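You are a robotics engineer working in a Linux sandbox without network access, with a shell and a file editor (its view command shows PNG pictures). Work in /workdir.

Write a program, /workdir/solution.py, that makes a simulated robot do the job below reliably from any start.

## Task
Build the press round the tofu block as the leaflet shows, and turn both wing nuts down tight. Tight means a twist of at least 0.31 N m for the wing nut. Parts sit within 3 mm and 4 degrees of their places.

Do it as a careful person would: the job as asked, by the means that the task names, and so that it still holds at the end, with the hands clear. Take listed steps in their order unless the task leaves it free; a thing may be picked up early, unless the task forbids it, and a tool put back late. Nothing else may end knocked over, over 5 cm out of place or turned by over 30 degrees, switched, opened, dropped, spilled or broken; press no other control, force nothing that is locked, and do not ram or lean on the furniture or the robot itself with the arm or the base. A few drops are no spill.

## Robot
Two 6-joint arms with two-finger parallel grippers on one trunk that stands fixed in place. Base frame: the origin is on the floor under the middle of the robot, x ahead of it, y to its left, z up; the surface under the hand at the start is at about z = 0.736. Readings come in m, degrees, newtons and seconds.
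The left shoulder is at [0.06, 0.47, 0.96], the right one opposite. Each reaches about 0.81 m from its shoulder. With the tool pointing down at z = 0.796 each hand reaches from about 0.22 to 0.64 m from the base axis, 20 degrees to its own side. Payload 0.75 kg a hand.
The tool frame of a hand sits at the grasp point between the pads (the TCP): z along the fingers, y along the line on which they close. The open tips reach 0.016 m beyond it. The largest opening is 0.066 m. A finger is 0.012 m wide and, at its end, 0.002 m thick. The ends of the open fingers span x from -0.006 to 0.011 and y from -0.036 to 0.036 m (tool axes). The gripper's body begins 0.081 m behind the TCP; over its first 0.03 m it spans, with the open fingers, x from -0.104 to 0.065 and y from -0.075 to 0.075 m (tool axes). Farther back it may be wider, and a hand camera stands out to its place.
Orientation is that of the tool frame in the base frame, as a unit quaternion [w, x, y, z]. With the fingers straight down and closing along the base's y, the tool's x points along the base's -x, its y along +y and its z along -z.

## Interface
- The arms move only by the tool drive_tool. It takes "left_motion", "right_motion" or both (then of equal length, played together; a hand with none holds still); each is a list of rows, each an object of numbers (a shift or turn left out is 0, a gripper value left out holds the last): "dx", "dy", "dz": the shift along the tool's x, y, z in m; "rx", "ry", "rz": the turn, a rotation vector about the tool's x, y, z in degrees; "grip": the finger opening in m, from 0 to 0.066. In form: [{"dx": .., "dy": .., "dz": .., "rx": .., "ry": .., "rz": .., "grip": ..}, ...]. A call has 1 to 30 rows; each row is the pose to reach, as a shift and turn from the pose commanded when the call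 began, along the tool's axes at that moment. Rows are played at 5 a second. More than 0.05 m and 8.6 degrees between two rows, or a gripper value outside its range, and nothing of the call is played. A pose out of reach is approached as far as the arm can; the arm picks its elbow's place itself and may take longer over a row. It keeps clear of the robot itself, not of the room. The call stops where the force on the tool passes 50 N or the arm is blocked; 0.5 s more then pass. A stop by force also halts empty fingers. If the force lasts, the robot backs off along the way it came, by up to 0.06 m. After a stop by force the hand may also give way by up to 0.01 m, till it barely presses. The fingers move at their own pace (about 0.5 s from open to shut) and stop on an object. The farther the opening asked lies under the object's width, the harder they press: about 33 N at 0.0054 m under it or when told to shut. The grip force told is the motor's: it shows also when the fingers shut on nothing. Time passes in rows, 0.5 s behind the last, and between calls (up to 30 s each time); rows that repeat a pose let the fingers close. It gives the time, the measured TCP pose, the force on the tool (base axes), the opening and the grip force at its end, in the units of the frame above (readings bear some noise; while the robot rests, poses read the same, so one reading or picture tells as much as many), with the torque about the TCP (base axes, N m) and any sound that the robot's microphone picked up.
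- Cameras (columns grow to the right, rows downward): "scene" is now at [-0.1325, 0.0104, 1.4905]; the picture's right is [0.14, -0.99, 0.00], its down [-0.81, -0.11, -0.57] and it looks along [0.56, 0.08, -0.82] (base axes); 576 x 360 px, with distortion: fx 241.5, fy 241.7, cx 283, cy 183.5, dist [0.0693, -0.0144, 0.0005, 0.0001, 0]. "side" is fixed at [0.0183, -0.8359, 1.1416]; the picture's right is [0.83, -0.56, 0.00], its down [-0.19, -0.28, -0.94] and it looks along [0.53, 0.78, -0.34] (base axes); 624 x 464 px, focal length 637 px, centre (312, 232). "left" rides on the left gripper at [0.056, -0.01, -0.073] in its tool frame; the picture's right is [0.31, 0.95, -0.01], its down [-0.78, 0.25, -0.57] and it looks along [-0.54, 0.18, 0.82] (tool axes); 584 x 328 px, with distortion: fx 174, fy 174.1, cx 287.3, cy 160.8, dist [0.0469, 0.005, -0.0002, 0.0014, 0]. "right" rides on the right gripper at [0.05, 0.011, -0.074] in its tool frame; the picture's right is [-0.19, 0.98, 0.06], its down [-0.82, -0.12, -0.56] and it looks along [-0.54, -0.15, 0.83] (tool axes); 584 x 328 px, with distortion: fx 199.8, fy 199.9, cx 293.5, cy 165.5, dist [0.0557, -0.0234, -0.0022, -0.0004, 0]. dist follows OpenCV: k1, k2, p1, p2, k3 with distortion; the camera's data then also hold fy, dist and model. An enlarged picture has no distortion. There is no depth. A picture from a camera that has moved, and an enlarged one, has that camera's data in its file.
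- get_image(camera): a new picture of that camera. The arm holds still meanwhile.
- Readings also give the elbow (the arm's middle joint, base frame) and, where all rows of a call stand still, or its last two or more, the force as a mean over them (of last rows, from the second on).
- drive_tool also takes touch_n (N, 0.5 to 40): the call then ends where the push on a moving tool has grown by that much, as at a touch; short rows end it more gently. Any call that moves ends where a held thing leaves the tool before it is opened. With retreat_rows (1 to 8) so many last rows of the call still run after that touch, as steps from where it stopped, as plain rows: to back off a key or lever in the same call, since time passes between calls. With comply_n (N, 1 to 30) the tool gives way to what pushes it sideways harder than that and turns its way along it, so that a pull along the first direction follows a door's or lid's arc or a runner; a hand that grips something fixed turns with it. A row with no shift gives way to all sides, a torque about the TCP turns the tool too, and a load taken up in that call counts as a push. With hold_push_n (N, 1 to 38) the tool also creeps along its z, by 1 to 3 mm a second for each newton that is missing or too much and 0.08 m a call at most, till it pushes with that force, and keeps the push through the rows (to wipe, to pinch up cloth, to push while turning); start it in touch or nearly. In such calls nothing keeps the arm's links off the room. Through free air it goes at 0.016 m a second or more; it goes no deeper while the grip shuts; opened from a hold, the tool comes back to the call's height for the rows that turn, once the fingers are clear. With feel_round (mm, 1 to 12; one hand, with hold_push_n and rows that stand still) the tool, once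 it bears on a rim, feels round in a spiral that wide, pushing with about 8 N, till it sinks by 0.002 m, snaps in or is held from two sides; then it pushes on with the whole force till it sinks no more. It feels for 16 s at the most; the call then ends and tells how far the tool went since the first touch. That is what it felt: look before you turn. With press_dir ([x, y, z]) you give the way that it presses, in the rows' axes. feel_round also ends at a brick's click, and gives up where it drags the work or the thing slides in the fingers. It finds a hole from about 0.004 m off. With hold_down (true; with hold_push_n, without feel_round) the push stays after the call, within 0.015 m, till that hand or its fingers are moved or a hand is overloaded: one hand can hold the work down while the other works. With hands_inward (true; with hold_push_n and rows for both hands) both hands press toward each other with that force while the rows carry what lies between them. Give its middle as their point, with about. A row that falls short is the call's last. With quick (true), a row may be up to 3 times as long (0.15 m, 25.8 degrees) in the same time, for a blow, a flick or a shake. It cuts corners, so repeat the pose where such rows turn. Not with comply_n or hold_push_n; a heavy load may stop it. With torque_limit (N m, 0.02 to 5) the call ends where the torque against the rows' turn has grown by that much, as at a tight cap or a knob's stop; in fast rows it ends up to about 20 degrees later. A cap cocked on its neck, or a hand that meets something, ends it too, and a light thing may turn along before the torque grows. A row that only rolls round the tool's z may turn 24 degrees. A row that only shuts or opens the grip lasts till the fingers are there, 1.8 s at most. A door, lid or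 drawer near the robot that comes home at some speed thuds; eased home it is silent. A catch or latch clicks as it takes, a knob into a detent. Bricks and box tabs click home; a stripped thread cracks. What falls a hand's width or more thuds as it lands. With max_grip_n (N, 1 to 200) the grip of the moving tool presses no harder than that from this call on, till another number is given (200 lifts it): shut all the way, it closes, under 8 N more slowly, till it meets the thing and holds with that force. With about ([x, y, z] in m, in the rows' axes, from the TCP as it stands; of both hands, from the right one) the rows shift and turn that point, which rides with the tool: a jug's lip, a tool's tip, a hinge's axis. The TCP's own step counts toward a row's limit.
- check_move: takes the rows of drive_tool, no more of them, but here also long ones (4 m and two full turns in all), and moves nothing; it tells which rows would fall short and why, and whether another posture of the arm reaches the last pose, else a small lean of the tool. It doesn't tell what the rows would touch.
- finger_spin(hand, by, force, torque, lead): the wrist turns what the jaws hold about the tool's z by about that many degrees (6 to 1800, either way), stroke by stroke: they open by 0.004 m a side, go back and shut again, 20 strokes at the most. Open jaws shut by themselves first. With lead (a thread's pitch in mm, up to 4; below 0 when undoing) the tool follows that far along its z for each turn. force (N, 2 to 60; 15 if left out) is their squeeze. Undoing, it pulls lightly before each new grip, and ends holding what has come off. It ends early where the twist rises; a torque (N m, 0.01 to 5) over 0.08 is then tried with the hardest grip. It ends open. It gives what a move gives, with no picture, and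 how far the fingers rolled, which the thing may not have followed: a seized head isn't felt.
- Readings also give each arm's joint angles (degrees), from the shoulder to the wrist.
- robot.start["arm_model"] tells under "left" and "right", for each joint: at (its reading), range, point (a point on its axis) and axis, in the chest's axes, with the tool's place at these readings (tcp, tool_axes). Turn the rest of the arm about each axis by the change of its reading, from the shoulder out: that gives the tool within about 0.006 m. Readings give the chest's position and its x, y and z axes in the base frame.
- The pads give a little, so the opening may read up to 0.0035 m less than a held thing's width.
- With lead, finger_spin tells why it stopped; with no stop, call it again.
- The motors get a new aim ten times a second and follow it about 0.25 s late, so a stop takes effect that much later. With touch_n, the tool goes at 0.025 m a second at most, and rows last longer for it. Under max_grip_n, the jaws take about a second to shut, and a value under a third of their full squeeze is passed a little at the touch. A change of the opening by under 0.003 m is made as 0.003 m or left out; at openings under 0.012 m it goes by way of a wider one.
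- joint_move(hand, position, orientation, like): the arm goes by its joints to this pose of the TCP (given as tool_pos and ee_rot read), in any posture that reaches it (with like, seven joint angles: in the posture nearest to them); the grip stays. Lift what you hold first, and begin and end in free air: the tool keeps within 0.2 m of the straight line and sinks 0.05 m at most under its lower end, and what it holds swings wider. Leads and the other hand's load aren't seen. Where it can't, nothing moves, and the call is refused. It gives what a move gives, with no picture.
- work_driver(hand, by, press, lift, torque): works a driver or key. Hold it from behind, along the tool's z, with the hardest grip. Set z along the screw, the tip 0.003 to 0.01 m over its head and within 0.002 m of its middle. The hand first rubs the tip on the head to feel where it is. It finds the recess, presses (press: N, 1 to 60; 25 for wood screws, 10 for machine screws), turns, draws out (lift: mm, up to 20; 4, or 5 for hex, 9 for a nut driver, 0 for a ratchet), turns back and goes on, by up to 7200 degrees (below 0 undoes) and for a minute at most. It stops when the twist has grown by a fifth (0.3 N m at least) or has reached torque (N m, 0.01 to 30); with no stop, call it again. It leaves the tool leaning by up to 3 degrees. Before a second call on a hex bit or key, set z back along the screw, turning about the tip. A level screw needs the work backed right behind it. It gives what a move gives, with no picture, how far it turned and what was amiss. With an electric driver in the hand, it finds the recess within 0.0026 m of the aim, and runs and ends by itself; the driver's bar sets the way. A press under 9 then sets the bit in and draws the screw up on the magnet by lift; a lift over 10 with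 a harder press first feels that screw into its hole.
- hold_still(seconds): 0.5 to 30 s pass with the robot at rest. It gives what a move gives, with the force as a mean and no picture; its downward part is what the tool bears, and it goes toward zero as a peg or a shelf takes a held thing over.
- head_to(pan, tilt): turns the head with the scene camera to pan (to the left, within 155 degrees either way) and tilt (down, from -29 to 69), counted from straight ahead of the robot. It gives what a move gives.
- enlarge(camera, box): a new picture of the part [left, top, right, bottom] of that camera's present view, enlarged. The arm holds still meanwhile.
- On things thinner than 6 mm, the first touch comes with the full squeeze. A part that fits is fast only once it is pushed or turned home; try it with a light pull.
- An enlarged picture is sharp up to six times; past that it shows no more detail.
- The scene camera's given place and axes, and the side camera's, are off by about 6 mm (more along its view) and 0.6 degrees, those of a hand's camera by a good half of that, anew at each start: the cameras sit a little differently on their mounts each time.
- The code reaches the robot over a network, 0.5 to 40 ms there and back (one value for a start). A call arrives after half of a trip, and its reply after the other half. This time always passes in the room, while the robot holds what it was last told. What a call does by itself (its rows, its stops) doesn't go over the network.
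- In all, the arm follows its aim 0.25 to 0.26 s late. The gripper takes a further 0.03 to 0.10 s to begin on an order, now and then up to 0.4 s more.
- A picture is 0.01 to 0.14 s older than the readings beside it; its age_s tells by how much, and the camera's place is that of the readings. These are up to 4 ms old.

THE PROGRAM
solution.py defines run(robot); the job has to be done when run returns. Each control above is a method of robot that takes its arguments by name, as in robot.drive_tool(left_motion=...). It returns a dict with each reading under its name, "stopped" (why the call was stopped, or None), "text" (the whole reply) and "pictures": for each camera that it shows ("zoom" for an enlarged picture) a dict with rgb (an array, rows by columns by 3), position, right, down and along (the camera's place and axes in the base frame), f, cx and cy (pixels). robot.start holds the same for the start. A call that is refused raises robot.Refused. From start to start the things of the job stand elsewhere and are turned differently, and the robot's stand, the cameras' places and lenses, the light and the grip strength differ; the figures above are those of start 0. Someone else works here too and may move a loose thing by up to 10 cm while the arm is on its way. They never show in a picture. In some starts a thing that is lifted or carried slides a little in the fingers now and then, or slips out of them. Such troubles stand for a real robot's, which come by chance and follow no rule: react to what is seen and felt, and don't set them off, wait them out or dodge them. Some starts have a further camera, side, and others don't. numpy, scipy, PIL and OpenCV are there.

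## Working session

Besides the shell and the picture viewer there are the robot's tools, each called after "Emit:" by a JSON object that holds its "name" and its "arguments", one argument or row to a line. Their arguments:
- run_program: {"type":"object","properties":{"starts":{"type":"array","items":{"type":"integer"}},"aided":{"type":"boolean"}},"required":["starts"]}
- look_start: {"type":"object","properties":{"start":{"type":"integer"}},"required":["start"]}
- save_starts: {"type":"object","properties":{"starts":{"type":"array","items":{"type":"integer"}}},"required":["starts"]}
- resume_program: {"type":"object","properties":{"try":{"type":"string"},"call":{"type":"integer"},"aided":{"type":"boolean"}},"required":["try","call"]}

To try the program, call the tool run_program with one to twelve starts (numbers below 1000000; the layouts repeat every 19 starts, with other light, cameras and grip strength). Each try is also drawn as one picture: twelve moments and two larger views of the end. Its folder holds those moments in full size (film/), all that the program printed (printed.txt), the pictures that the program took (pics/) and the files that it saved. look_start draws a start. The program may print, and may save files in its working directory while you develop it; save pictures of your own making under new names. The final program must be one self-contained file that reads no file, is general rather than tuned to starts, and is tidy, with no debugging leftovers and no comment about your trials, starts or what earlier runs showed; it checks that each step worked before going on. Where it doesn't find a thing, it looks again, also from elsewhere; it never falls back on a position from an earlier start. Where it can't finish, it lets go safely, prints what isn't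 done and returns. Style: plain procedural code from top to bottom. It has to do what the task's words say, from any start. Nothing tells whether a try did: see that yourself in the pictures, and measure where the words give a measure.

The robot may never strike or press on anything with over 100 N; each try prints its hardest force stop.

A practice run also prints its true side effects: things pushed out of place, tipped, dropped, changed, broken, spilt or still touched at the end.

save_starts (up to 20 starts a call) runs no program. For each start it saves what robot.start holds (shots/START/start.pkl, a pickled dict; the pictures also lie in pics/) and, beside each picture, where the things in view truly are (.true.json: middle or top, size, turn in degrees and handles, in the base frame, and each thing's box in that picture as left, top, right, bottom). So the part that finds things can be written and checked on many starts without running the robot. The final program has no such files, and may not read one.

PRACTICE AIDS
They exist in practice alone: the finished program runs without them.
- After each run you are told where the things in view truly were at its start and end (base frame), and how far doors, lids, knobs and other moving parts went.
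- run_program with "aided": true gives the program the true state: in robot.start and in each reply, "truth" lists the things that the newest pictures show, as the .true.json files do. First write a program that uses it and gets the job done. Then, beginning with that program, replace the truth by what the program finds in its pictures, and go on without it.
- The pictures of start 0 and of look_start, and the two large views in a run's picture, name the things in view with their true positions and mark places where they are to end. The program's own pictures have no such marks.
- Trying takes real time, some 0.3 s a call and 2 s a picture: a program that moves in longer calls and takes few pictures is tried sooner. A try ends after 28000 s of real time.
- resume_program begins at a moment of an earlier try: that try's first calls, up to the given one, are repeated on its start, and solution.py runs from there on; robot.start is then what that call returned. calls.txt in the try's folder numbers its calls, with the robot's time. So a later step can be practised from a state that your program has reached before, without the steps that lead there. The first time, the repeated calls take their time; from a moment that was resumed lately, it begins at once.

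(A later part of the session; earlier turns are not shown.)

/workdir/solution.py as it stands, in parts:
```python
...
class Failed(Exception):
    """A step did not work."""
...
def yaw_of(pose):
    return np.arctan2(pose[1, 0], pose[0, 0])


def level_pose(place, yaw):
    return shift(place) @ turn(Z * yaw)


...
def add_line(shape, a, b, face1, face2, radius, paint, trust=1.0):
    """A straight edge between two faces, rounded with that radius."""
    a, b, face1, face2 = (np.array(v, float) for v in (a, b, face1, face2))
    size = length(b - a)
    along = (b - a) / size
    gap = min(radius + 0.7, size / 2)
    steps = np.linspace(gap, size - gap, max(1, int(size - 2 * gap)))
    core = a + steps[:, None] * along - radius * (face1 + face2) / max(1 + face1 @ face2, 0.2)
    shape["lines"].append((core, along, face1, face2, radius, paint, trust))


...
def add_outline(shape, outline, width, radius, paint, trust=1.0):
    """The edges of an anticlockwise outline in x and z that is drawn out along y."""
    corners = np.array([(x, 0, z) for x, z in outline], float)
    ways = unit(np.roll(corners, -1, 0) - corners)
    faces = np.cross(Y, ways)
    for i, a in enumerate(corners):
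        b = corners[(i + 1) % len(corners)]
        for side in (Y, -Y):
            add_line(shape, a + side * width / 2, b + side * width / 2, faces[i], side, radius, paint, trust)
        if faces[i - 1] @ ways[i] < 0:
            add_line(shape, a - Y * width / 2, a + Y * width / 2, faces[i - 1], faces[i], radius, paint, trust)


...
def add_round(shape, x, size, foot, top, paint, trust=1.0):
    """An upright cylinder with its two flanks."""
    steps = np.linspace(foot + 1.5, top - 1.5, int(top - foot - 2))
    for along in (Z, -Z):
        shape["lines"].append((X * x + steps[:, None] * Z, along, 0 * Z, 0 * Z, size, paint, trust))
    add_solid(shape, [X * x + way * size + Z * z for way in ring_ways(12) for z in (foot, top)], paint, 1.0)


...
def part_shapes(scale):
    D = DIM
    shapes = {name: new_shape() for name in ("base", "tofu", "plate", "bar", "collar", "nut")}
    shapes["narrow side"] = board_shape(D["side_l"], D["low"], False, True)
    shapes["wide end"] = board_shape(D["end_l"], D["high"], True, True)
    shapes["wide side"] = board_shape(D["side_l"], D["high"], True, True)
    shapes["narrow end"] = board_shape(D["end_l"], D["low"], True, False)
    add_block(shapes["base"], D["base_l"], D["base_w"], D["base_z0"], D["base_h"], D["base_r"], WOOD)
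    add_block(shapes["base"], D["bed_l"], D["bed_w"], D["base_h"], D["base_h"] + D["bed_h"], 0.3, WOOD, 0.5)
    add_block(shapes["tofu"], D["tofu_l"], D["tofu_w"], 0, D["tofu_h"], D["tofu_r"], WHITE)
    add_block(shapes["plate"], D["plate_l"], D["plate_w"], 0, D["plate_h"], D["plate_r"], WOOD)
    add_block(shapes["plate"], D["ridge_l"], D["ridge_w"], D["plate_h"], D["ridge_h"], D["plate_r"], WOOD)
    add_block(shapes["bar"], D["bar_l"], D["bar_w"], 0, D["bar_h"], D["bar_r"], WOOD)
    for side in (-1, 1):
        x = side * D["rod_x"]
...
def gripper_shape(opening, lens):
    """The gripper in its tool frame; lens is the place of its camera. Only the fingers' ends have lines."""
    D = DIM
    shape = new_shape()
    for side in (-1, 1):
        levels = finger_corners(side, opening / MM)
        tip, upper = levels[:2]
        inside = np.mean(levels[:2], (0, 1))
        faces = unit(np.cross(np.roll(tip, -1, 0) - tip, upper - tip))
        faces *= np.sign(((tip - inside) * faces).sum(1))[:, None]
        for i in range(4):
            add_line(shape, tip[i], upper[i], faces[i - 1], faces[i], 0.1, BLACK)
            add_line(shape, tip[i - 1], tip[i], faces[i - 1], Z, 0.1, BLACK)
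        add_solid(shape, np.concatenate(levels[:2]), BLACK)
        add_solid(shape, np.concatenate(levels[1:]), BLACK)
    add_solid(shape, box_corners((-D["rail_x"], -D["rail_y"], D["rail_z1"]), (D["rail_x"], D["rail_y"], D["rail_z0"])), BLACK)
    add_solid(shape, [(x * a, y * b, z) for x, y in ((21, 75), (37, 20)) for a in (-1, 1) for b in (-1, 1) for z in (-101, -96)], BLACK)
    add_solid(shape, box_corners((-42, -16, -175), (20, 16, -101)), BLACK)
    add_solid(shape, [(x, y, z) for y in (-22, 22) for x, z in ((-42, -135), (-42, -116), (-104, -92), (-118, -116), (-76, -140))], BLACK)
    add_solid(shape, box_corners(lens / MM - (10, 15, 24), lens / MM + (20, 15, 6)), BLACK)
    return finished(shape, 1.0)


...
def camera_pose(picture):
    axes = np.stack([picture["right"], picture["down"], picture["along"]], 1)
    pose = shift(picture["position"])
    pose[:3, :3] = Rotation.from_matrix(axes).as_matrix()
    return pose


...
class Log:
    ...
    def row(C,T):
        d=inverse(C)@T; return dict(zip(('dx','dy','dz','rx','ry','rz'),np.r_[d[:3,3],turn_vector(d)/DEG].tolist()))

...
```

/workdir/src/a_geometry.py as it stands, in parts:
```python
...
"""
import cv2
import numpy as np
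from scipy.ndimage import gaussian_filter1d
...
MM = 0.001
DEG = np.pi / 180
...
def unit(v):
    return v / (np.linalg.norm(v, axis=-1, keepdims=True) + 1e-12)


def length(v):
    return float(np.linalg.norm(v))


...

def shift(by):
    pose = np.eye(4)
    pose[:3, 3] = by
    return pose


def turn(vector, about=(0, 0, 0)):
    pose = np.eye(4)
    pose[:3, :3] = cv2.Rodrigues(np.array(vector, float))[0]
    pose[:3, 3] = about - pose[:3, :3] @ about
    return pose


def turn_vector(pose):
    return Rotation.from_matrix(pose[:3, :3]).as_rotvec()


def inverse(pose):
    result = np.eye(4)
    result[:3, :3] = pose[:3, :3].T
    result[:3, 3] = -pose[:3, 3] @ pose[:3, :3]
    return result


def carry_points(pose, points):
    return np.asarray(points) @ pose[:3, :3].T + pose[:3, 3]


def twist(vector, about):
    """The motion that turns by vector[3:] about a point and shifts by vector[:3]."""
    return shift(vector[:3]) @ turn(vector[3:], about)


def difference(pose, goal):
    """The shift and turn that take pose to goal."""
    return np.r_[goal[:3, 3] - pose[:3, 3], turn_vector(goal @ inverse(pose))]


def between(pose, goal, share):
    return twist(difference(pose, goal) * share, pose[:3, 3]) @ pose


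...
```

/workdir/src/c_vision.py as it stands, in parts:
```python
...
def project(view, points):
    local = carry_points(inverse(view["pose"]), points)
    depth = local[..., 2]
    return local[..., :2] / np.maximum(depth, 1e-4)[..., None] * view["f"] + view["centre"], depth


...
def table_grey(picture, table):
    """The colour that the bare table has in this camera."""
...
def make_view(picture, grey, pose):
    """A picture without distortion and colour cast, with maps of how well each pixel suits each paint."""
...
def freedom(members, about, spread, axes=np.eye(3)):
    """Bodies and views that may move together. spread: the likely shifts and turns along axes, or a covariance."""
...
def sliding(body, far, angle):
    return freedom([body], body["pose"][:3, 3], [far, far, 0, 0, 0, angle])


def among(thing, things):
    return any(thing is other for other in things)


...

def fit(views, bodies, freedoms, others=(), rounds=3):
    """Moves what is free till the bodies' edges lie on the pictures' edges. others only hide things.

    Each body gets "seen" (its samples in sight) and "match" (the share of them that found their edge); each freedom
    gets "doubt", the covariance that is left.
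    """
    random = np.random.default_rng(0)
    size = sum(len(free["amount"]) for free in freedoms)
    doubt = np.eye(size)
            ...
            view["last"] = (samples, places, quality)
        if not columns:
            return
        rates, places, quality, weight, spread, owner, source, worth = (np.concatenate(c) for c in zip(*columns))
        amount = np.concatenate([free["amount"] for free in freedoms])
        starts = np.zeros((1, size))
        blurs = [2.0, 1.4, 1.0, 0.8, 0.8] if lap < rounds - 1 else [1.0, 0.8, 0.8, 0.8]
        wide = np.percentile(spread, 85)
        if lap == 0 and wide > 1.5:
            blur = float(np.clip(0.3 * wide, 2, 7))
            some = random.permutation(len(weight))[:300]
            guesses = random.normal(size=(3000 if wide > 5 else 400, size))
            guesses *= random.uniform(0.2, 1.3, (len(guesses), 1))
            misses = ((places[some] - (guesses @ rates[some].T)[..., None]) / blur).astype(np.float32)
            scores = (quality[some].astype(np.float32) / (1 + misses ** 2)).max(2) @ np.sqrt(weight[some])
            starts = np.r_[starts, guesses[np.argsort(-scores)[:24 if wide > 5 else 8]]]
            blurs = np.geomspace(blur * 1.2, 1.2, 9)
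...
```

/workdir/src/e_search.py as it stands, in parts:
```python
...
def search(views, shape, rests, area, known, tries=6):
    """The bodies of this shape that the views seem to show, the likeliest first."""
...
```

```bash
cd /workdir && cat > src/b_shapes.py <<'E'

# ---------------------------------------------------------------- shapes
# A shape is drawn in mm, with x along its length and its origin under its middle. It has lines (edges that can be
# seen) and solids (convex pieces that hide things and can be bumped into). A body is a shape with a pose.

PLAIN, WOOD, WHITE, GREEN, BLACK, ANY = range(6)
DECK, BED, ROD_X, ROD_TOP = 22, 24, 103, 138
SIDE_Y, END_X, BOARD, NOTCH_WIDTH, NOTCH_DEPTH = 35, 67, 12, 13.5, 10.3
TOFU, PLATE, BAR, COLLAR, HUB = 40, 34, 18, 10, 10
TIP = 16


def new_shape():
    return dict(lines=[], solids=[])


def add_line(shape, a, b, face1, face2, radius, paint, trust=1.0):
    """A straight edge between two faces, rounded with that radius."""
    a, b, face1, face2 = (np.array(v, float) for v in (a, b, face1, face2))
    size = length(b - a)
    along = (b - a) / size
    gap = min(radius + 0.7, size / 2)
    steps = np.linspace(gap, size - gap, max(1, int(size - 2 * gap)))
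    core = a + steps[:, None] * along - radius * (face1 + face2) / max(1 + face1 @ face2, 0.2)
    shape["lines"].append((core, along, face1, face2, radius, paint, trust))


def add_solid(shape, corners, paint, radius=0.0):
    corners = np.array(corners, float)
    planes = np.unique(np.round(ConvexHull(corners).equations, 5), axis=0)
    shape["solids"].append(dict(corners=corners, planes=planes, paint=paint, skin=0.2 + 0.35 * radius))


def box_corners(low, high):
    return [(x, y, z) for x in (low[0], high[0]) for y in (low[1], high[1]) for z in (low[2], high[2])]


def add_outline(shape, outline, width, radius, paint, trust=1.0):
    """The edges of an anticlockwise outline in x and z that is drawn out along y."""
    corners = np.array([(x, 0, z) for x, z in outline], float)
    ways = unit(np.roll(corners, -1, 0) - corners)
    faces = np.cross(Y, ways)
    for i, a in enumerate(corners):
        b = corners[(i + 1) % len(corners)]
        for side in (Y, -Y):
            add_line(shape, a + side * width / 2, b + side * width / 2, faces[i], side, radius, paint, trust)
        if faces[i - 1] @ ways[i] < 0:
            add_line(shape, a - Y * width / 2, a + Y * width / 2, faces[i - 1], faces[i], radius, paint, trust)


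def add_block(shape, long, wide, foot, top, radius, paint, trust=1.0):
    half = long / 2
    add_outline(shape, [(-half, foot), (half, foot), (half, top), (-half, top)], wide, radius, paint, trust)
    add_solid(shape, box_corners((-half, -wide / 2, foot), (half, wide / 2, top)), paint, radius)


def ring_ways(count):
    angles = np.arange(count) * 2 * np.pi / count
    return np.stack([np.cos(angles), np.sin(angles), 0 * angles], 1)


def add_circle(shape, centre, size, face, outward, radius, paint, trust=1.0):
    ways = ring_ways(int(8 * size))
    core = np.array(centre) + ways * size - radius * (face + outward * ways)
    for part in np.array_split(np.arange(len(ways)), 6):
        shape["lines"].append((core[part], np.cross(Z, ways[part]), face, outward * ways[part], radius, paint, trust))


def add_round(shape, x, size, foot, top, paint, trust=1.0):
    """An upright cylinder with its two flanks."""
    steps = np.linspace(foot + 1.5, top - 1.5, int(top - foot - 2))
    for along in (Z, -Z):
        shape["lines"].append((X * x + steps[:, None] * Z, along, 0 * Z, 0 * Z, size, paint, trust))
    add_solid(shape, [X * x + way * size + Z * z for way in ring_ways(12) for z in (foot, top)], paint, 1.0)


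def distinct_ways(ways):
    return np.unique(np.round(ways * np.sign(ways @ [1, 0.31, 0.17])[:, None], 4), axis=0)


def finished(shape, size):
    """The shape in metres (size is that of one drawn mm), with its lines as arrays of samples."""
    lines = shape["lines"]
    result = dict(solids=[], edges=np.eye(3))
    for solid in shape["solids"]:
        corners = solid["corners"] * size
        result["solids"].append(dict(corners=corners, planes=solid["planes"] * [1, 1, 1, size], paint=solid["paint"],
                                     skin=solid["skin"] * size, middle=corners.mean(0),
                                     span=np.linalg.norm(corners - corners.mean(0), axis=1).max()))
    result["corners"] = np.concatenate([solid["corners"] for solid in result["solids"]])
    result["firsts"] = np.cumsum([0] + [len(solid["corners"]) for solid in result["solids"]])[:-1]
    result["faces"] = distinct_ways(np.concatenate([solid["planes"][:, :3] for solid in result["solids"]]))
    result["span"] = np.linalg.norm(result["corners"], axis=1).max()
    result["top"] = result["corners"][:, 2].max()
    if lines:
        for column, name in enumerate(("core", "along", "face1", "face2")):
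            result[name] = np.concatenate([np.broadcast_to(line[column], line[0].shape) for line in lines])
        for column, name in enumerate(("radius", "paint", "trust"), 4):
            result[name] = np.concatenate([np.full(len(line[0]), line[column]) for line in lines])
        result["line"] = np.concatenate([np.full(len(line[0]), i) for i, line in enumerate(lines)])
        result["step"] = np.concatenate([np.arange(len(line[0])) - len(line[0]) // 2 for line in lines])
        result["core"] = result["core"] * size
        result["radius"] = result["radius"] * size
    return result


def box_shape(low, high):
    shape = new_shape()
    add_solid(shape, box_corners(low, high), ANY)
    return finished(shape, MM)


def board_shape(notch_at, high, below, above):
    shape = new_shape()
    half, t = notch_at + 1.5 * BOARD, BOARD / 2
    inner, outer = notch_at - NOTCH_WIDTH / 2, notch_at + NOTCH_WIDTH / 2
    rims = []
    for notched in (below, above):
        notch = [(-outer, 0), (-outer, NOTCH_DEPTH), (-inner, NOTCH_DEPTH), (-inner, 0)] if notched else []
        rims.append([(-half, 0)] + notch + [(-x, z) for x, z in notch[::-1]] + [(half, 0)])
    add_outline(shape, rims[0] + [(-x, high - z) for x, z in rims[1]], BOARD, 0.7, WOOD)
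    add_solid(shape, box_corners((-half, -t, NOTCH_DEPTH * below), (half, t, high - NOTCH_DEPTH * above)), WOOD)
    for low, top in ((-half, -outer), (-inner, inner), (outer, half)):
        add_solid(shape, box_corners((low, -t, 0), (top, t, high)), WOOD, 0.7)
    return shape


def part_shapes(size):
    shapes = {kind: new_shape() for kind in ("base", "tofu", "plate", "bar", "collar", "nut")}
    shapes["narrow side"] = board_shape(END_X, 20, False, True)
    shapes["wide end"] = board_shape(SIDE_Y, 40, True, True)
    shapes["wide side"] = board_shape(END_X, 40, True, True)
    shapes["narrow end"] = board_shape(SIDE_Y, 20, True, False)
    add_block(shapes["base"], 244, 136, 4, DECK, 2.0, WOOD)
    add_block(shapes["base"], 120, 56, DECK, BED, 0.3, WOOD, 0.5)
    add_block(shapes["tofu"], 114, 50, 0, TOFU, 2.5, WHITE)
    add_block(shapes["plate"], 119, 55, 0, 12, 1.5, WOOD)
    add_block(shapes["plate"], 72, 24, 12, PLATE, 1.5, WOOD)
    add_block(shapes["bar"], 244, 28, 0, BAR, 0.8, WOOD)
    for side in (-1, 1):
        x = side * ROD_X
        add_round(shapes["base"], x, 3.8, DECK + 6, ROD_TOP, ANY)
        add_circle(shapes["base"], (x, 0, ROD_TOP), 3.8, Z, 1, 1.0, ANY, 0.5)
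        add_solid(shapes["base"], [X * x + way * 7.5 + Z * z for way in ring_ways(6) for z in (DECK, DECK + 6)], ANY)
        add_circle(shapes["bar"], (x, 0, BAR), 4.8, Z, -1, 0.0, WOOD, 0.5)
        wing = [(7.6, 1.4), (11.5, 1.4), (20.9, 10.6), (20.9, 19.6), (13, 19.8), (7.6, 11)]
        wing = [(side * along, z) for along, z in wing][::side]
        add_outline(shapes["nut"], wing, 3.7, 0.3, WOOD)
        add_solid(shapes["nut"], [(along, y, z) for along, z in wing for y in (-1.85, 1.85)], WOOD)
    for kind, paint, radius, hole, high in (("collar", GREEN, 10.8, 4.7, COLLAR), ("nut", WOOD, 8.25, 4.2, HUB)):
        add_round(shapes[kind], 0, radius, 0, high, paint)
        add_circle(shapes[kind], Z * high, radius, Z, 1, 0.7, paint)
        add_circle(shapes[kind], Z * 0, radius, -Z, 1, 0.7, paint)
        add_circle(shapes[kind], Z * high, hole, Z, -1, 0.0, paint, 0.4)
    return {kind: finished(shape, size) for kind, shape in shapes.items()}


def gripper_shape(opening, lens):
    """The gripper in its tool frame; lens is the place of its camera. Only the fingers' ends have lines."""
    shape = new_shape()
    sections = ((-2.3, 7.7, 0, 1.6, TIP), (-14.4, 14.2, 3.4, 16.6, -17), (-28, 28, 5, 27, -40), (-27, 27, 6, 27, -50),
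                (-20, 20, 6, 27, -72))
    for side in (-1, 1):
        levels = np.array([[(x, side * (opening / MM / 2 + y), z) for x, y in ((x0, y0), (x1, y0), (x1, y1), (x0, y1))]
                           for x0, x1, y0, y1, z in sections])
        tip, upper = levels[:2]
        faces = unit(np.cross(np.roll(tip, -1, 0) - tip, upper - tip))
        faces *= np.sign(((tip - levels[:2].mean((0, 1))) * faces).sum(1))[:, None]
        for i in range(4):
            add_line(shape, tip[i], upper[i], faces[i - 1], faces[i], 0.1, BLACK)
            add_line(shape, tip[i - 1], tip[i], faces[i - 1], Z, 0.1, BLACK)
        add_solid(shape, np.concatenate(levels[:2]), BLACK)
        add_solid(shape, np.concatenate(levels[1:]), BLACK)
    rail = box_corners((-20, -75, -101), (20, 75, -74))
    flange = box_corners((-21, -75, -101), (21, 75, -96)) + box_corners((-37, -20, -101), (37, 20, -96))
    motor = box_corners((-42, -16, -190), (20, 16, -101))
    bracket = [(x, y, z) for y in (-22, 22)
               for x, z in ((-42, -135), (-42, -116), (-104, -92), (-118, -116), (-76, -140))]
    camera = box_corners(lens / MM - (10, 15, 24), lens / MM + (20, 15, 6))
    for corners in (rail, flange, motor, bracket, camera):
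        add_solid(shape, corners, BLACK)
    shape = finished(shape, MM)
    shape["edges"] = distinct_ways(np.r_[shape["along"], [Z]])
    return shape


def gaps(shape, poses, bodies, far=0.03):
    """For each pose of the shape, how far it is at least from the nearest of the bodies (far at the most)."""
    result = np.full(len(poses), far)
    for body in bodies:
        other = body["shape"]
        local = inverse(body["pose"]) @ np.asarray(poses)
        axes = local[:, :3, :3].swapaxes(1, 2)
        corners = shape["corners"] @ axes + local[:, None, :3, 3]
        apart = np.maximum(corners.min(1) - other["corners"].max(0), other["corners"].min(0) - corners.max(1))
        near = np.flatnonzero(apart.max(1) < far)
        if len(near):
            crossed = np.cross((shape["edges"] @ axes[near])[:, :, None], other["edges"]).reshape(len(near), -1, 3)
            ways = np.concatenate([unit(crossed + 1e-6), shape["faces"] @ axes[near],
                                   np.tile(other["faces"], (len(near), 1, 1))], 1).swapaxes(1, 2)
            own, theirs = corners[near] @ ways, other["corners"] @ ways
            low, high = (end.reduceat(own, shape["firsts"], 1)[:, :, None] for end in (np.minimum, np.maximum))
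            under, over = (end.reduceat(theirs, other["firsts"], 1)[:, None] for end in (np.minimum, np.maximum))
            result[near] = np.minimum(result[near], np.maximum(low - over, under - high).max(3).min((1, 2)))
    return result


def lowest(shape, poses):
    poses = np.asarray(poses)
    return (poses[..., 2, :3] @ shape["corners"].T).min(-1) + poses[..., 2, 3]


E
git init -q . 2>/dev/null; rm -f src/d_kinematics.py; git mv -k src/e_search.py src/d_search.py 2>/dev/null; [ -f src/e_search.py ] && mv src/e_search.py src/d_search.py
cat > src/e_kinematics.py <<'E'
# ---------------------------------------------------------------- the arms' kinematics
# Joints, in radians and with the same sense on both sides: waist, shoulder, elbow, forearm roll, wrist, hand roll.

UPPER_ARM, UPPER_ARM_LEAN, FOREARM, HAND = 0.30585, 11.22 * DEG, 0.3, 0.2
JOINT_AXES = np.array([Z, Y, Y, Z, Y, Z])
LOWEST = np.array([-150, -60, 26, -100, 14, -168]) * DEG
HIGHEST = np.array([150, 69, 150, 100, 120, 168]) * DEG
TABLE = 0.736
MIDDLE = np.array([0.45, 0, TABLE])


def solve_joints(arm, poses):
    """The joints that give these tool poses. Out of reach, the elbow comes out below its limit."""
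    axes = poses[..., :3, :3]
    wrist = poses[..., :3, 3] - HAND * axes[..., 2] - arm["shoulder"]
    span = np.linalg.norm(wrist, axis=-1)
    waist = np.arctan2(wrist[..., 1], wrist[..., 0])
    bend = np.arccos(np.clip((span ** 2 - UPPER_ARM ** 2 - FOREARM ** 2) / (2 * UPPER_ARM * FOREARM), -1, 1))
    upper = np.arccos(wrist[..., 2] / span) - np.arctan2(FOREARM * np.sin(bend), UPPER_ARM + FOREARM * np.cos(bend))
    forearm = Rotation.from_euler("ZY", np.stack([waist, upper + bend], -1)).as_matrix()
    rest = np.swapaxes(forearm, -1, -2) @ axes
    return np.stack([waist, upper - UPPER_ARM_LEAN, bend + UPPER_ARM_LEAN, np.arctan2(rest[..., 1, 2], rest[..., 0, 2]),
                     np.arccos(np.clip(rest[..., 2, 2], -1, 1)), np.arctan2(rest[..., 2, 1], -rest[..., 2, 0])], -1)


def arm_frames(arm, joints):
    """The frame behind each joint, and last the tool's."""
    elbow = UPPER_ARM * (np.sin(UPPER_ARM_LEAN) * X + np.cos(UPPER_ARM_LEAN) * Z)
    frames = [shift(arm["shoulder"])]
    for link, axis, angle in zip((0, 0, elbow, FOREARM * Z, 0, 0), JOINT_AXES, joints):
        frames.append(frames[-1] @ shift(link) @ turn(axis * angle))
    return np.array(frames[1:] + [frames[-1] @ shift(HAND * Z)])


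def within_limits(joints):
    return ((joints > LOWEST) & (joints < HIGHEST)).all(-1)


# ---------------------------------------------------------------- where a hand truly is
# An arm's error is a shift and turn of the whole arm, a stretch of the room, a shift of the tool, the joints' offsets,
# a wobble of two wrist joints, and a remainder that holds only near the present pose. A Kalman filter follows it.

WHOLE, STRETCH, TOOL, OFFSETS, WOBBLE, LOCAL = slice(6), 6, slice(7, 10), slice(10, 16), slice(16, 20), slice(20, 26)
ERROR_SPREAD = np.r_[[10 * MM] * 3, [0.6 * DEG] * 3, 0.015, [0.8 * MM] * 3, np.r_[0.7, 0.4, 0.3, 2.2, 2.4, 1.8] * DEG,
                     [0.15 * DEG] * 4, [0.35 * MM] * 3, [0.07 * DEG] * 3]


def joint_offsets(error, joints):
    offsets = error[OFFSETS] + 0 * joints
    offsets[..., 3:5] += error[WOBBLE][:2] * np.sin(joints[..., 3:5]) + error[WOBBLE][2:] * np.cos(joints[..., 3:5])
    return offsets


def stretched(poses, factor):
    poses = np.array(poses)
    poses[..., :3, 3] = MIDDLE + (poses[..., :3, 3] - MIDDLE) * factor
    return poses


def true_pose(arm, joints, change=0):
    """Where the tool is when the joints read so."""
    error = arm["error"] + change
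    pose = stretched(arm_frames(arm, joints + joint_offsets(error, joints))[-1], 1 + error[STRETCH])
    return twist(error[WHOLE], MIDDLE) @ pose @ shift(error[TOOL]) @ twist(error[LOCAL], 0 * Z)


def hand_pose(arm):
    return true_pose(arm, arm["joints"])


def joints_for(arm, poses):
    """What the joints must read for the tool to be truly at these poses."""
    error = arm["error"]
    poses = inverse(twist(error[WHOLE], MIDDLE)) @ poses @ inverse(shift(error[TOOL]) @ twist(error[LOCAL], 0 * Z))
    joints = solve_joints(arm, stretched(poses, 1 / (1 + error[STRETCH])))
    return joints - joint_offsets(error, joints - error[OFFSETS])


def error_effects(arm, joints):
    pose = true_pose(arm, joints)
    return np.array([difference(pose, true_pose(arm, joints, 1e-5 * way)) for way in np.eye(len(ERROR_SPREAD))]).T / 1e-5


def learn_error(arm, joints, pose, doubt):
    """Takes in that the tool was seen at this pose, with that doubt left, while the joints read so."""
    effects = error_effects(arm, joints)
    expected = effects @ arm["doubt"] @ effects.T
    gain = np.linalg.solve(expected, effects @ arm["doubt"]).T
    for _ in range(2):
        arm["error"] = arm["error"] + gain @ difference(true_pose(arm, joints), pose)
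    arm["doubt"] = arm["doubt"] - gain @ (expected - doubt) @ gain.T


def forget_error(arm, which, factor=1.0):
    arm["error"][which] = 0
    arm["doubt"][which, :] = arm["doubt"][:, which] = 0
    own = np.arange(len(ERROR_SPREAD))[which]
    arm["doubt"][own, own] = (factor * ERROR_SPREAD[which]) ** 2


E
cat > src/f_motion.py <<'E'
# ---------------------------------------------------------------- moving the arms
# A joint comes to rest short of its command, by an amount that depends on the way it went. The command leads by that.

SIDES = ("left", "right")
OPEN = 0.066


def new_arm(start, side):
    model = start["arm_model"][side]
    chest = shift(start["chest position"])
    chest[:3, :3] = np.transpose(start["chest axes"])
    tool = shift(model["tcp"])
    tool[:3, :3] = Rotation.from_matrix(np.transpose(model["tool_axes"])).as_matrix()
    arm = dict(side=side, shoulder=carry_points(chest, model["point"][1]), error=0 * ERROR_SPREAD,
               doubt=np.diag(ERROR_SPREAD ** 2), mount=inverse(chest @ tool) @ camera_pose(start["pictures"][side]),
               learned=np.zeros((2, 6)), grip=OPEN, held=None)
    note_readings(arm, start)
    return arm


def note_readings(arm, reply):
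    side = arm["side"]
    arm["angles"] = reply[side + "_joint angles"]
    sense = -1 if side == "left" else 1
    joints = np.delete(arm["angles"], 2) * [sense, 1, 1, sense, 1, sense] * DEG
    frames = arm_frames(arm, joints)
    place = frames[-1, :3, 3]
    rates = np.cross(np.einsum("nij,nj->ni", frames[:-1, :3, :3], JOINT_AXES), place - frames[:-1, :3, 3]).T
    arm["joints"] = joints + np.linalg.pinv(rates) @ (reply[side + "_tool_pos"] - place)
    arm["opening"] = reply[side + "_width"]
    arm["twist"] = float(frames[-1, :3, 2] @ reply[side + "_ft_torque"])


def leads(arm, joints):
    """By how much the command must lead each joint when it falls (first row) and when it grows (second row)."""
    forearm = FOREARM * np.sin(joints[1] + joints[2])
    radius = UPPER_ARM * np.sin(joints[1] + UPPER_ARM_LEAN) + forearm
    usual = [[-0.35, -4.2 * radius, -3.3 * forearm, -0.15, -0.5, -0.35], [0.35, -0.3, 0.1, 0.15, -0.1, 0.35]]
    return np.array(usual) * DEG + arm["learned"]


def take_command(cell, arm):
    """Commands the arm to stay where it is, so that its command is known."""
    arm["command"] = arm["joints"] + leads(arm, arm["joints"]).mean(0)
    pose = arm_frames(arm, arm["command"])[-1]
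    orientation = np.roll(Rotation.from_matrix(pose[:3, :3]).as_quat(), 1)
    note_readings(arm, cell["robot"].joint_move(hand=arm["side"], position=pose[:3, 3].tolist(),
                                                orientation=orientation.tolist(), like=arm["angles"]))


def play(cell, tracks, **options):
    """Plays rows of joint commands, given as (arm, rows) for one arm or both. Gives why it was stopped, if it was."""
    for first in range(0, len(tracks[0][1]), 30):
        motions = {}
        for arm, commands in tracks:
            origin = inverse(arm_frames(arm, arm["command"])[-1])
            motions[arm["side"] + "_motion"] = rows = []
            for command in commands[first:first + 30]:
                step = origin @ arm_frames(arm, command)[-1]
                values = np.r_[step[:3, 3], turn_vector(step) / DEG, arm["grip"]]
                rows.append(dict(zip(("dx", "dy", "dz", "rx", "ry", "rz", "grip"), values.tolist())))
                arm["command"] = command
        reply = cell["robot"].drive_tool(**motions, **options)
        for arm in cell["arms"]:
            note_readings(arm, reply)
        if reply["stopped"]:
            for arm, _ in tracks:
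                take_command(cell, arm)
            return reply["stopped"]
    return None


def row_counts(arm, path, pace):
    """How many rows each leg of a joint path takes at so many metres a row."""
    poses = [arm_frames(arm, joints)[-1] for joints in path]
    steps = np.array([difference(a, b) for a, b in zip(poses, poses[1:])])
    turns = np.linalg.norm(steps[:, 3:], axis=1) / min(7.5 * DEG, pace / 0.12)
    return np.maximum(np.linalg.norm(steps[:, :3], axis=1) / pace, turns) + 1e-6


def follow(cell, paths, pace, learn=True, **options):
    """Moves through joint readings, given as (arm, path) for one arm or both, easing in and out."""
    legs = len(paths[0][1])
    marks = np.linspace(0, legs, legs * int(np.ceil(16 / legs)) + 1)
    fine = [interpolate(marks, np.arange(legs + 1), np.r_[[arm["joints"]], path]) for arm, path in paths]
    counts = np.max([row_counts(arm, path, pace) for (arm, _), path in zip(paths, fine)], 0)
    rows = int(counts.sum() + 3)
    speeds = np.minimum(np.minimum(np.arange(rows), np.arange(rows)[::-1]) + 1, 3)
    progress = np.r_[0, np.cumsum(speeds)] / speeds.sum() * counts.sum()
    tracks, ways = [], []
    for (arm, _), path in zip(paths, fine):
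        aims = interpolate(progress, np.r_[0, np.cumsum(counts)], path)
        commands, way = [arm["command"]], np.zeros(6)
        for before, aim in zip(aims, aims[1:]):
            way = np.where(abs(aim - before) > 1e-7, np.sign(aim - before), way)
            commands.append(np.where(way == 0, commands[-1], aim + np.choose(way > 0, leads(arm, aim))))
        tracks.append((arm, commands[1:] + commands[-1:] * 2))
        ways.append(way)
    stopped = play(cell, tracks, **options)
    if learn and not stopped:
        for (arm, _), path, way in zip(paths, fine, ways):
            short = np.clip(path[-1] - arm["joints"], -0.5 * DEG, 0.5 * DEG)
            arm["learned"] = np.clip(arm["learned"] + 0.5 * short * [way < 0, way > 0], -DEG, DEG)
    return stopped


def straight_path(arm, goal):
    pose = hand_pose(arm)
    path = joints_for(arm, np.array([between(pose, goal, share) for share in np.linspace(0, 1, 9)[1:]]))
    path[:, 5] = np.unwrap(np.r_[arm["joints"][5], path[:, 5]])[1:]
    return np.clip(path, LOWEST - 0.7 * DEG, HIGHEST + 0.7 * DEG)


def move_straight(cell, arm, goal, pace, **options):
    return follow(cell, [(arm, straight_path(arm, goal))], pace, **options)


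def set_grip(cell, arm, opening, force=200):
    arm["grip"] = float(np.clip(opening, 0, OPEN))
    return play(cell, [(arm, [arm["command"]] * (3 if force > 30 else 10))], max_grip_n=force)


def weighed_misses(pose, goal, points):
    """How far points that ride with the tool are from their goals; height and slant count less than the rest."""
    shifts = (carry_points(goal, points) - carry_points(pose, points)) * [1, 1, 0.3]
    return np.r_[shifts.ravel() / np.sqrt(len(points)), 0.02 * difference(pose, goal)[3:]]


def fine_step(arm, goal, points):
    """The joint readings for a small correction. Joints that jerk stay still where the others can do it."""
    misses = weighed_misses(hand_pose(arm), goal, points)
    rates = np.array([misses - weighed_misses(true_pose(arm, arm["joints"] + 1e-5 * way), goal, points)
                      for way in np.eye(6)]).T / 1e-5
    jerks = np.array([0.2, 0.2, 0.45, 0.1, 0.12, 0.08]) * MM
    options = []
    for used in itertools.product((0, 1), repeat=6):
        change = np.linalg.lstsq(rates * used, misses, rcond=1e-6)[0] * used
        options.append((length(np.r_[misses - rates @ change, jerks * used]), change))
    return np.clip(arm["joints"] + min(options, key=lambda option: option[0])[1], LOWEST - DEG, HIGHEST + DEG)


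def settle(cell, arm, goal, near, points=(0 * Z,), tries=6):
    """Corrects the hand in free air till the points (in the tool's frame) are that near to their goals."""
    for _ in range(tries):
        if length(weighed_misses(hand_pose(arm), goal, points)) < near:
            return True
        follow(cell, [(arm, [fine_step(arm, goal, points)])], 2 * MM)
    return False


E
python - <<'E'
s=open('/workdir/src/a_geometry.py').read()
s=s.replace('import cv2\n','import itertools\n\nimport cv2\n')
s=s.replace('''def shift(by):''','''def interpolate(wanted, marks, rows):
    return np.stack([np.interp(wanted, marks, column) for column in np.transpose(rows)], 1)


def shift(by):''')
open('/workdir/src/a_geometry.py','w').write(s)
E
rm -rf .git; grep -n "def run" -A28 runs/007_start3/solution.py | tail -24
```

```text
627-    def row(C,T):
628-        d=inverse(C)@T; return dict(zip(('dx','dy','dz','rx','ry','rz'),np.r_[d[:3,3],turn_vector(d)/DEG].tolist()))
629-    jm('left',down([.25,.6,1.05],-45)); jm('right',down([.25,-.6,1.05],45))
630-    robot.head_to(pan=0,tilt=48)
631-    sc=robot.get_image(camera='scene')['pictures']['scene']
632-    for P,z in (([.52,0,.75],1.8),([.52,.33,.75],3),([.52,0,.75],3),([.52,-.33,.75],3)):
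633-        robot.enlarge(camera='scene',box=box(sc,P,z*241/sc['f']))
634-    rng=np.random.default_rng(1)
635-    for h,sg in(('right',-1),('left',1)):
636-        arm=dict(shoulder=np.array([.06,sg*.47,.96]))
637-        n=0
638-        while n<22:
639-            p=np.array([rng.uniform(.36,.66),sg*rng.uniform(-.05,.35),rng.uniform(.93,.98)])
640-            b=np.arctan2(p[1]-sg*.47,p[0]-.06)
641-            T=down(p,rng.uniform(-150,150),rng.uniform(0,30),b+rng.uniform(-1,1))
642-            q,over=solve_joints(arm,T)
643-            if over>-.012 or abs(q[5])>2.6: continue
644-            try: jm(h,T)
645-            except robot.Refused as e: print('refused',over); continue
646-            robot.get_image(camera=h); n+=1
647-        if h=='right':
648-            C=down([.32,-.05,.93],0); jm(h,C)
649-            T=down([.32,-.05,.82],0); robot.drive_tool(right_motion=[row(C,between(C,T,k/4)) for k in range(1,5)]); C=T
650-            c=solve_joints(arm,C)[0]
```

```bash
cd /workdir && cat > src/g_look.py <<'E'
# ---------------------------------------------------------------- looking

PART_COUNTS = {"tofu": 1, "wide side": 2, "plate": 1, "narrow side": 2, "bar": 1, "wide end": 2, "narrow end": 2,
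               "collar": 2, "nut": 2}
WORK_AREA = (0.24, 0.8, -0.6, 0.6)
UPPER_ARM_SHAPE, FOREARM_SHAPE = box_shape((-35, -45, 0), (95, 45, 335)), box_shape((-32, -35, -310), (32, 35, 25))


def hand_body(arm, margin=1.5 * MM):
    return dict(shape=gripper_shape(arm["opening"], arm["mount"][:3, 3]), pose=hand_pose(arm), margin=margin)


def finger_body(arm):
    body = hand_body(arm, 0.8 * MM)
    body["shape"]["solids"] = body["shape"]["solids"][:4]
    return body


def arm_bodies(cell):
    bodies = []
    for arm in cell["arms"]:
        frames = twist(arm["error"][WHOLE], MIDDLE) @ arm_frames(arm, arm["joints"])
        bodies += [hand_body(arm, 3 * MM), dict(shape=UPPER_ARM_SHAPE, pose=frames[1]),
                   dict(shape=FOREARM_SHAPE, pose=frames[3])]
    return bodies


def enlarged(cell, name, pose, points):
    """An enlarged picture in which that camera, at that pose, shows these points."""
    picture = cell["robot"].start["pictures"][name]
    whole = np.array(picture["rgb"].shape[1::-1])
    pixels = project(dict(pose=pose, f=picture["f"], centre=(picture["cx"], picture["cy"])), points)[0]
    size = whole * np.clip((np.ptp(pixels, axis=0) / whole).max(), 1 / 6, 0.98)
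    corner = np.clip((pixels.min(0) + pixels.max(0) - size) / 2, 0, whole - size)
    return cell["robot"].enlarge(camera=name, box=np.r_[corner, corner + size].astype(int).tolist())["pictures"]["zoom"]


def scene_view(cell, points):
    scene = cell["scene"]
    view = make_view(enlarged(cell, "scene", scene["pose"], points), scene["grey"], scene["pose"])
    view["hiding"] = arm_bodies(cell)
    return view


def hand_view(cell, arm, points=None):
    side, pose = arm["side"], hand_pose(arm) @ arm["mount"]
    if points is None:
        picture = cell["robot"].get_image(camera=side)["pictures"][side]
    else:
        picture = enlarged(cell, side, pose, points)
    view = make_view(picture, arm["grey"], pose)
    view.update(hiding=[finger_body(arm)], joints=arm["joints"])
    return view


def table_views(cell):
    near, far = WORK_AREA[:2]
    return [scene_view(cell, box_corners((near, y - 0.3, TABLE), (far, y + 0.3, TABLE + 0.03))) for y in (-0.3, 0, 0.3)]


def fit_hand(arm, own_views, other_views, bodies, freedoms, others=()):
    """A fit in which the hand may be elsewhere than thought. Gives the tool's pose and the doubt about it."""
    joints = own_views[0]["joints"]
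    tool = dict(pose=true_pose(arm, joints))
    riders = [tool] + [body for body in bodies if body is arm["held"]]
    for view in own_views:
        view["pose"], view["hiding"][0]["pose"] = tool["pose"] @ arm["mount"], tool["pose"]
        riders += [view, view["hiding"][0]]
    effects = error_effects(arm, joints)
    free = freedom(riders, tool["pose"][:3, 3], effects @ arm["doubt"] @ effects.T)
    fit(own_views + other_views, bodies, [free] + freedoms, others)
    return tool["pose"], free["doubt"]


def resize(cell, size):
    cell.update(size=size, shapes=part_shapes(size))
    for part in cell["parts"]:
        part["shape"] = cell["shapes"][part["kind"]]


def find_base(cell, views):
    """Finds the base; how far off it seems tells the size of all the parts."""
    eye = cell["scene"]["pose"][:3, 3]
    found = []
    for size in np.arange(0.93, 1.14, 0.05) * MM:
        for base in search(views[1:2], part_shapes(size)["base"], [shift(Z * TABLE)], WORK_AREA, [], 1):
            fit(views, [base], [freedom([base], base["pose"][:3, 3], [0.02, 0.01, 0.02, 0, 0, DEG])])
            factor = (eye[2] - TABLE) / (eye[2] - base["pose"][2, 3])
            base["pose"][:3, 3] = eye + (base["pose"][:3, 3] - eye) * factor
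            found.append(dict(base, kind="base", size=size * factor))
    cell["base"] = max(found, key=lambda base: base["match"], default=dict(match=0))
    if cell["base"]["match"] < 0.7:
        raise Failed("the base was not found")
    cell["parts"] = [cell["base"]]
    resize(cell, cell["base"]["size"])


def find_parts(cell, views):
    for kind, count in PART_COUNTS.items():
        for _ in range(count):
            rest = shift(Z * (TABLE + 4 * MM * (kind == "tofu")))
            found = search(views, cell["shapes"][kind], [rest], WORK_AREA, cell["parts"])
            if found and found[0]["match"] > 0.75:
                cell["parts"].append(dict(found[0], kind=kind))


def lookout_joints(arm):
    """High poses from which a hand's camera sees its side of the table."""
    outward = np.sign(arm["shoulder"][1])
    poses = []
    for x, y, tilt, aside, roll in ((0.42, 0.33, 0, 0, -130), (0.58, 0.33, 15, 15, -60), (0.52, 0.18, 20, -20, 0),
                                    (0.42, 0.08, 25, 15, 70), (0.36, 0.17, 0, -10, 140)):
        bearing = np.arctan2(outward * y - arm["shoulder"][1], x - arm["shoulder"][0])
        poses.append(level_pose((x, outward * y, TABLE + 0.21), bearing) @ turn(np.r_[aside, -tilt, 0] * DEG)
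                     @ turn(Y * np.pi) @ turn(-Z * outward * roll * DEG))
    return joints_for(arm, np.array(poses))


def relearn(arm, sightings, stretch):
    forget_error(arm, slice(None))
    forget_error(arm, STRETCH, stretch)
    for view, free in sightings:
        tool = view["pose"] @ inverse(arm["mount"])
        learn_error(arm, view["joints"], tool, free["doubt"])
        forget_error(arm, LOCAL)


def calibrate(cell, scene_views):
    """Finds where the cameras truly sit, how the arms err, and how large the parts truly are."""
    parts, sightings = cell["parts"], []
    for arm in cell["arms"]:
        views = []
        for joints in lookout_joints(arm):
            follow(cell, [(arm, [joints])], 0.045)
            views.append(hand_view(cell, arm))
        park(cell, arm)
        on_tool = [dict(view, pose=arm["mount"], hiding=[]) for view in views]
        fit(on_tool, [dict(finger_body(arm), pose=np.eye(4), margin=0)],
            [freedom(on_tool, arm["mount"][:3, 3], [3 * MM] * 3 + [0.25 * DEG] * 3)])
        arm["mount"] = on_tool[0]["pose"]
        good = []
        for least, view in itertools.product((0.7, 0.55, 0.45), views):
            if not among(view, good):
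                tool, doubt = fit_hand(arm, [view], [], parts, [])
                if view["match"] > least:
                    learn_error(arm, view["joints"], tool, doubt)
                    forget_error(arm, LOCAL, 4)
                    good.append(view)
        if len(good) < 3:
            raise Failed(f"the {arm['side']} hand's camera did not find the parts")
        sightings.append([(view, freedom([view] + view["hiding"], view["hiding"][0]["pose"][:3, 3],
                                         [2 * MM] * 3 + [0.5 * DEG] * 3)) for view in good])
    head = freedom(scene_views + [cell["scene"]], cell["base"]["pose"][:3, 3], [2 * MM] * 3 + [0.6 * DEG] * 3)
    fit(scene_views + [view for own in sightings for view, _ in own], parts,
        [head] + [free for own in sightings for _, free in own] + [sliding(part, 2 * MM, 2 * DEG) for part in parts[1:]],
        rounds=4, guess=False)
    for arm, own in zip(cell["arms"], sightings):
        relearn(arm, own, 1)
    factor = 1 / (1 + np.mean([arm["error"][STRETCH] for arm in cell["arms"]]))
    for thing in parts + [cell["scene"]] + [view for own in sightings for view, _ in own]:
        thing["pose"] = stretched(thing["pose"], factor)
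    resize(cell, cell["size"] * factor)
    for arm, own in zip(cell["arms"], sightings):
        relearn(arm, own, 0.2)


def park(cell, arm):
    """Takes the arm out of the head's view and out of the other arm's way."""
    follow(cell, [(arm, [parked_joints(arm)])], 0.045)


def parked_joints(arm):
    return solve_joints(arm, shift((0.26, 0.62 * np.sign(arm["shoulder"][1]), TABLE + 0.28)) @ turn(Y * np.pi))


def survey(robot):
    start = robot.start
    cell = dict(robot=robot, arms=[new_arm(start, side) for side in SIDES], parts=[], built=[])
    for arm in cell["arms"]:
        arm["grey"] = table_grey(start["pictures"][arm["side"]], TABLE)
        take_command(cell, arm)
    follow(cell, [(arm, [parked_joints(arm)]) for arm in cell["arms"]], 0.045)
    robot.head_to(pan=0, tilt=50)
    picture = robot.get_image(camera="scene")["pictures"]["scene"]
    cell["scene"] = dict(pose=camera_pose(picture), grey=table_grey(picture, TABLE))
    views = table_views(cell)
    find_base(cell, views)
    find_parts(cell, views)
    calibrate(cell, views)
    return cell


E
sed -i 's/def fit(views, bodies, freedoms, others=(), rounds=3):/def fit(views, bodies, freedoms, others=(), rounds=3, guess=True):/; s/if lap == 0 and wide > 1.5:/if guess and lap == 0 and wide > 1.5:/' src/c_vision.py
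cat > devlog.py <<'E'
import pickle, time
np.set_printoptions(suppress=True, linewidth=200, precision=2)
U6=np.r_[[MM]*3,[DEG]*3]
class Log:
    def __init__(s, robot):
        s.robot=robot; s.start=robot.start; s.Refused=robot.Refused; s.n=0; s.last=None
        s.f=open('log.pkl','wb'); s.rec('start',{},robot.start)
    def rec(s,name,kw,r):
        r=dict(r); r['pictures']={k:{a:b for a,b in v.items() if a!='rgb'} for k,v in r.get('pictures',{}).items()}
        pickle.dump((name,kw,r),s.f); s.f.flush()
    def __getattr__(s,name):
        if name.startswith('__'): raise AttributeError(name)
        def f(**kw):
            s.n+=1
            r=getattr(s.robot,name)(**kw); s.rec(name,kw,r)
            if 'time' in r: s.last=r
            if r.get('stopped'): print('  [%d] STOP'%s.n,name,r['stopped'])
            snd=[k+': '+str(v) for k,v in r.items() if 'sound' in k.lower() or 'heard' in k.lower()]
            if snd: print('  [%d]'%s.n,snd)
            return r
        return f
E
cat > /tmp/s.py <<'E'
def run(robot):
    robot=Log(robot); t0=time.time()
    cell=survey(robot)
    print(time.time()-t0,'size',cell['size']/MM)
    for p in cell['parts']: print(p['kind'],(p['pose'][:3,3]/MM).round(1),round(yaw_of(p['pose'])/DEG,1),round(p['match'],2),end=' | ')
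    rng=np.random.default_rng(0)
    for arm in cell['arms']:
        e=arm['error']; print('\n',arm['side'],e[:6]/U6,e[6]*100,e[TOOL]/MM,e[OFFSETS]/DEG, np.sqrt(arm['doubt'][6,6])*100)
        sg=np.sign(arm['shoulder'][1])
        for k in range(6):
            T=shift((rng.uniform(.28,.36),sg*rng.uniform(0,.08),TABLE+.17))@turn(X*-sg*rng.uniform(0,30)*DEG)@turn(Y*np.pi)
            follow(cell,[(arm,[joints_for(arm,T)])],.04); forget_error(arm,LOCAL)
            if k==0:
                v=hand_view(cell,arm); P=hand_pose(arm); tool,d=fit_hand(arm,[v],[],cell['parts'],[]); print('pred',difference(P,tool)/U6,v['match'])
            T=shift(-Z*.06)@T
            move_straight(cell,arm,T,.01); s='%s'%(difference(T,hand_pose(arm))/U6).round(1)
            for i in range(4):
                if length(weighed_misses(hand_pose(arm),T,[0*Z]))<.35*MM: break
                q=fine_step(arm,T,[0*Z]); q0=arm['joints']; follow(cell,[(arm,[q])],2*MM)
                s+='\n     want %s got %s -> %s'%((q-q0)/DEG,(arm['joints']-q0)/DEG,(difference(T,hand_pose(arm))/U6).round(1))
            print(s)
        print(arm['learned']/DEG)
        follow(cell,[(arm,[joints_for(arm,shift(Z*.1)@T)])],.04)
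        park(cell,arm)
    print(time.time()-t0)
E
cat src/*.py devlog.py /tmp/s.py > solution.py
```

```text
(no output)
```

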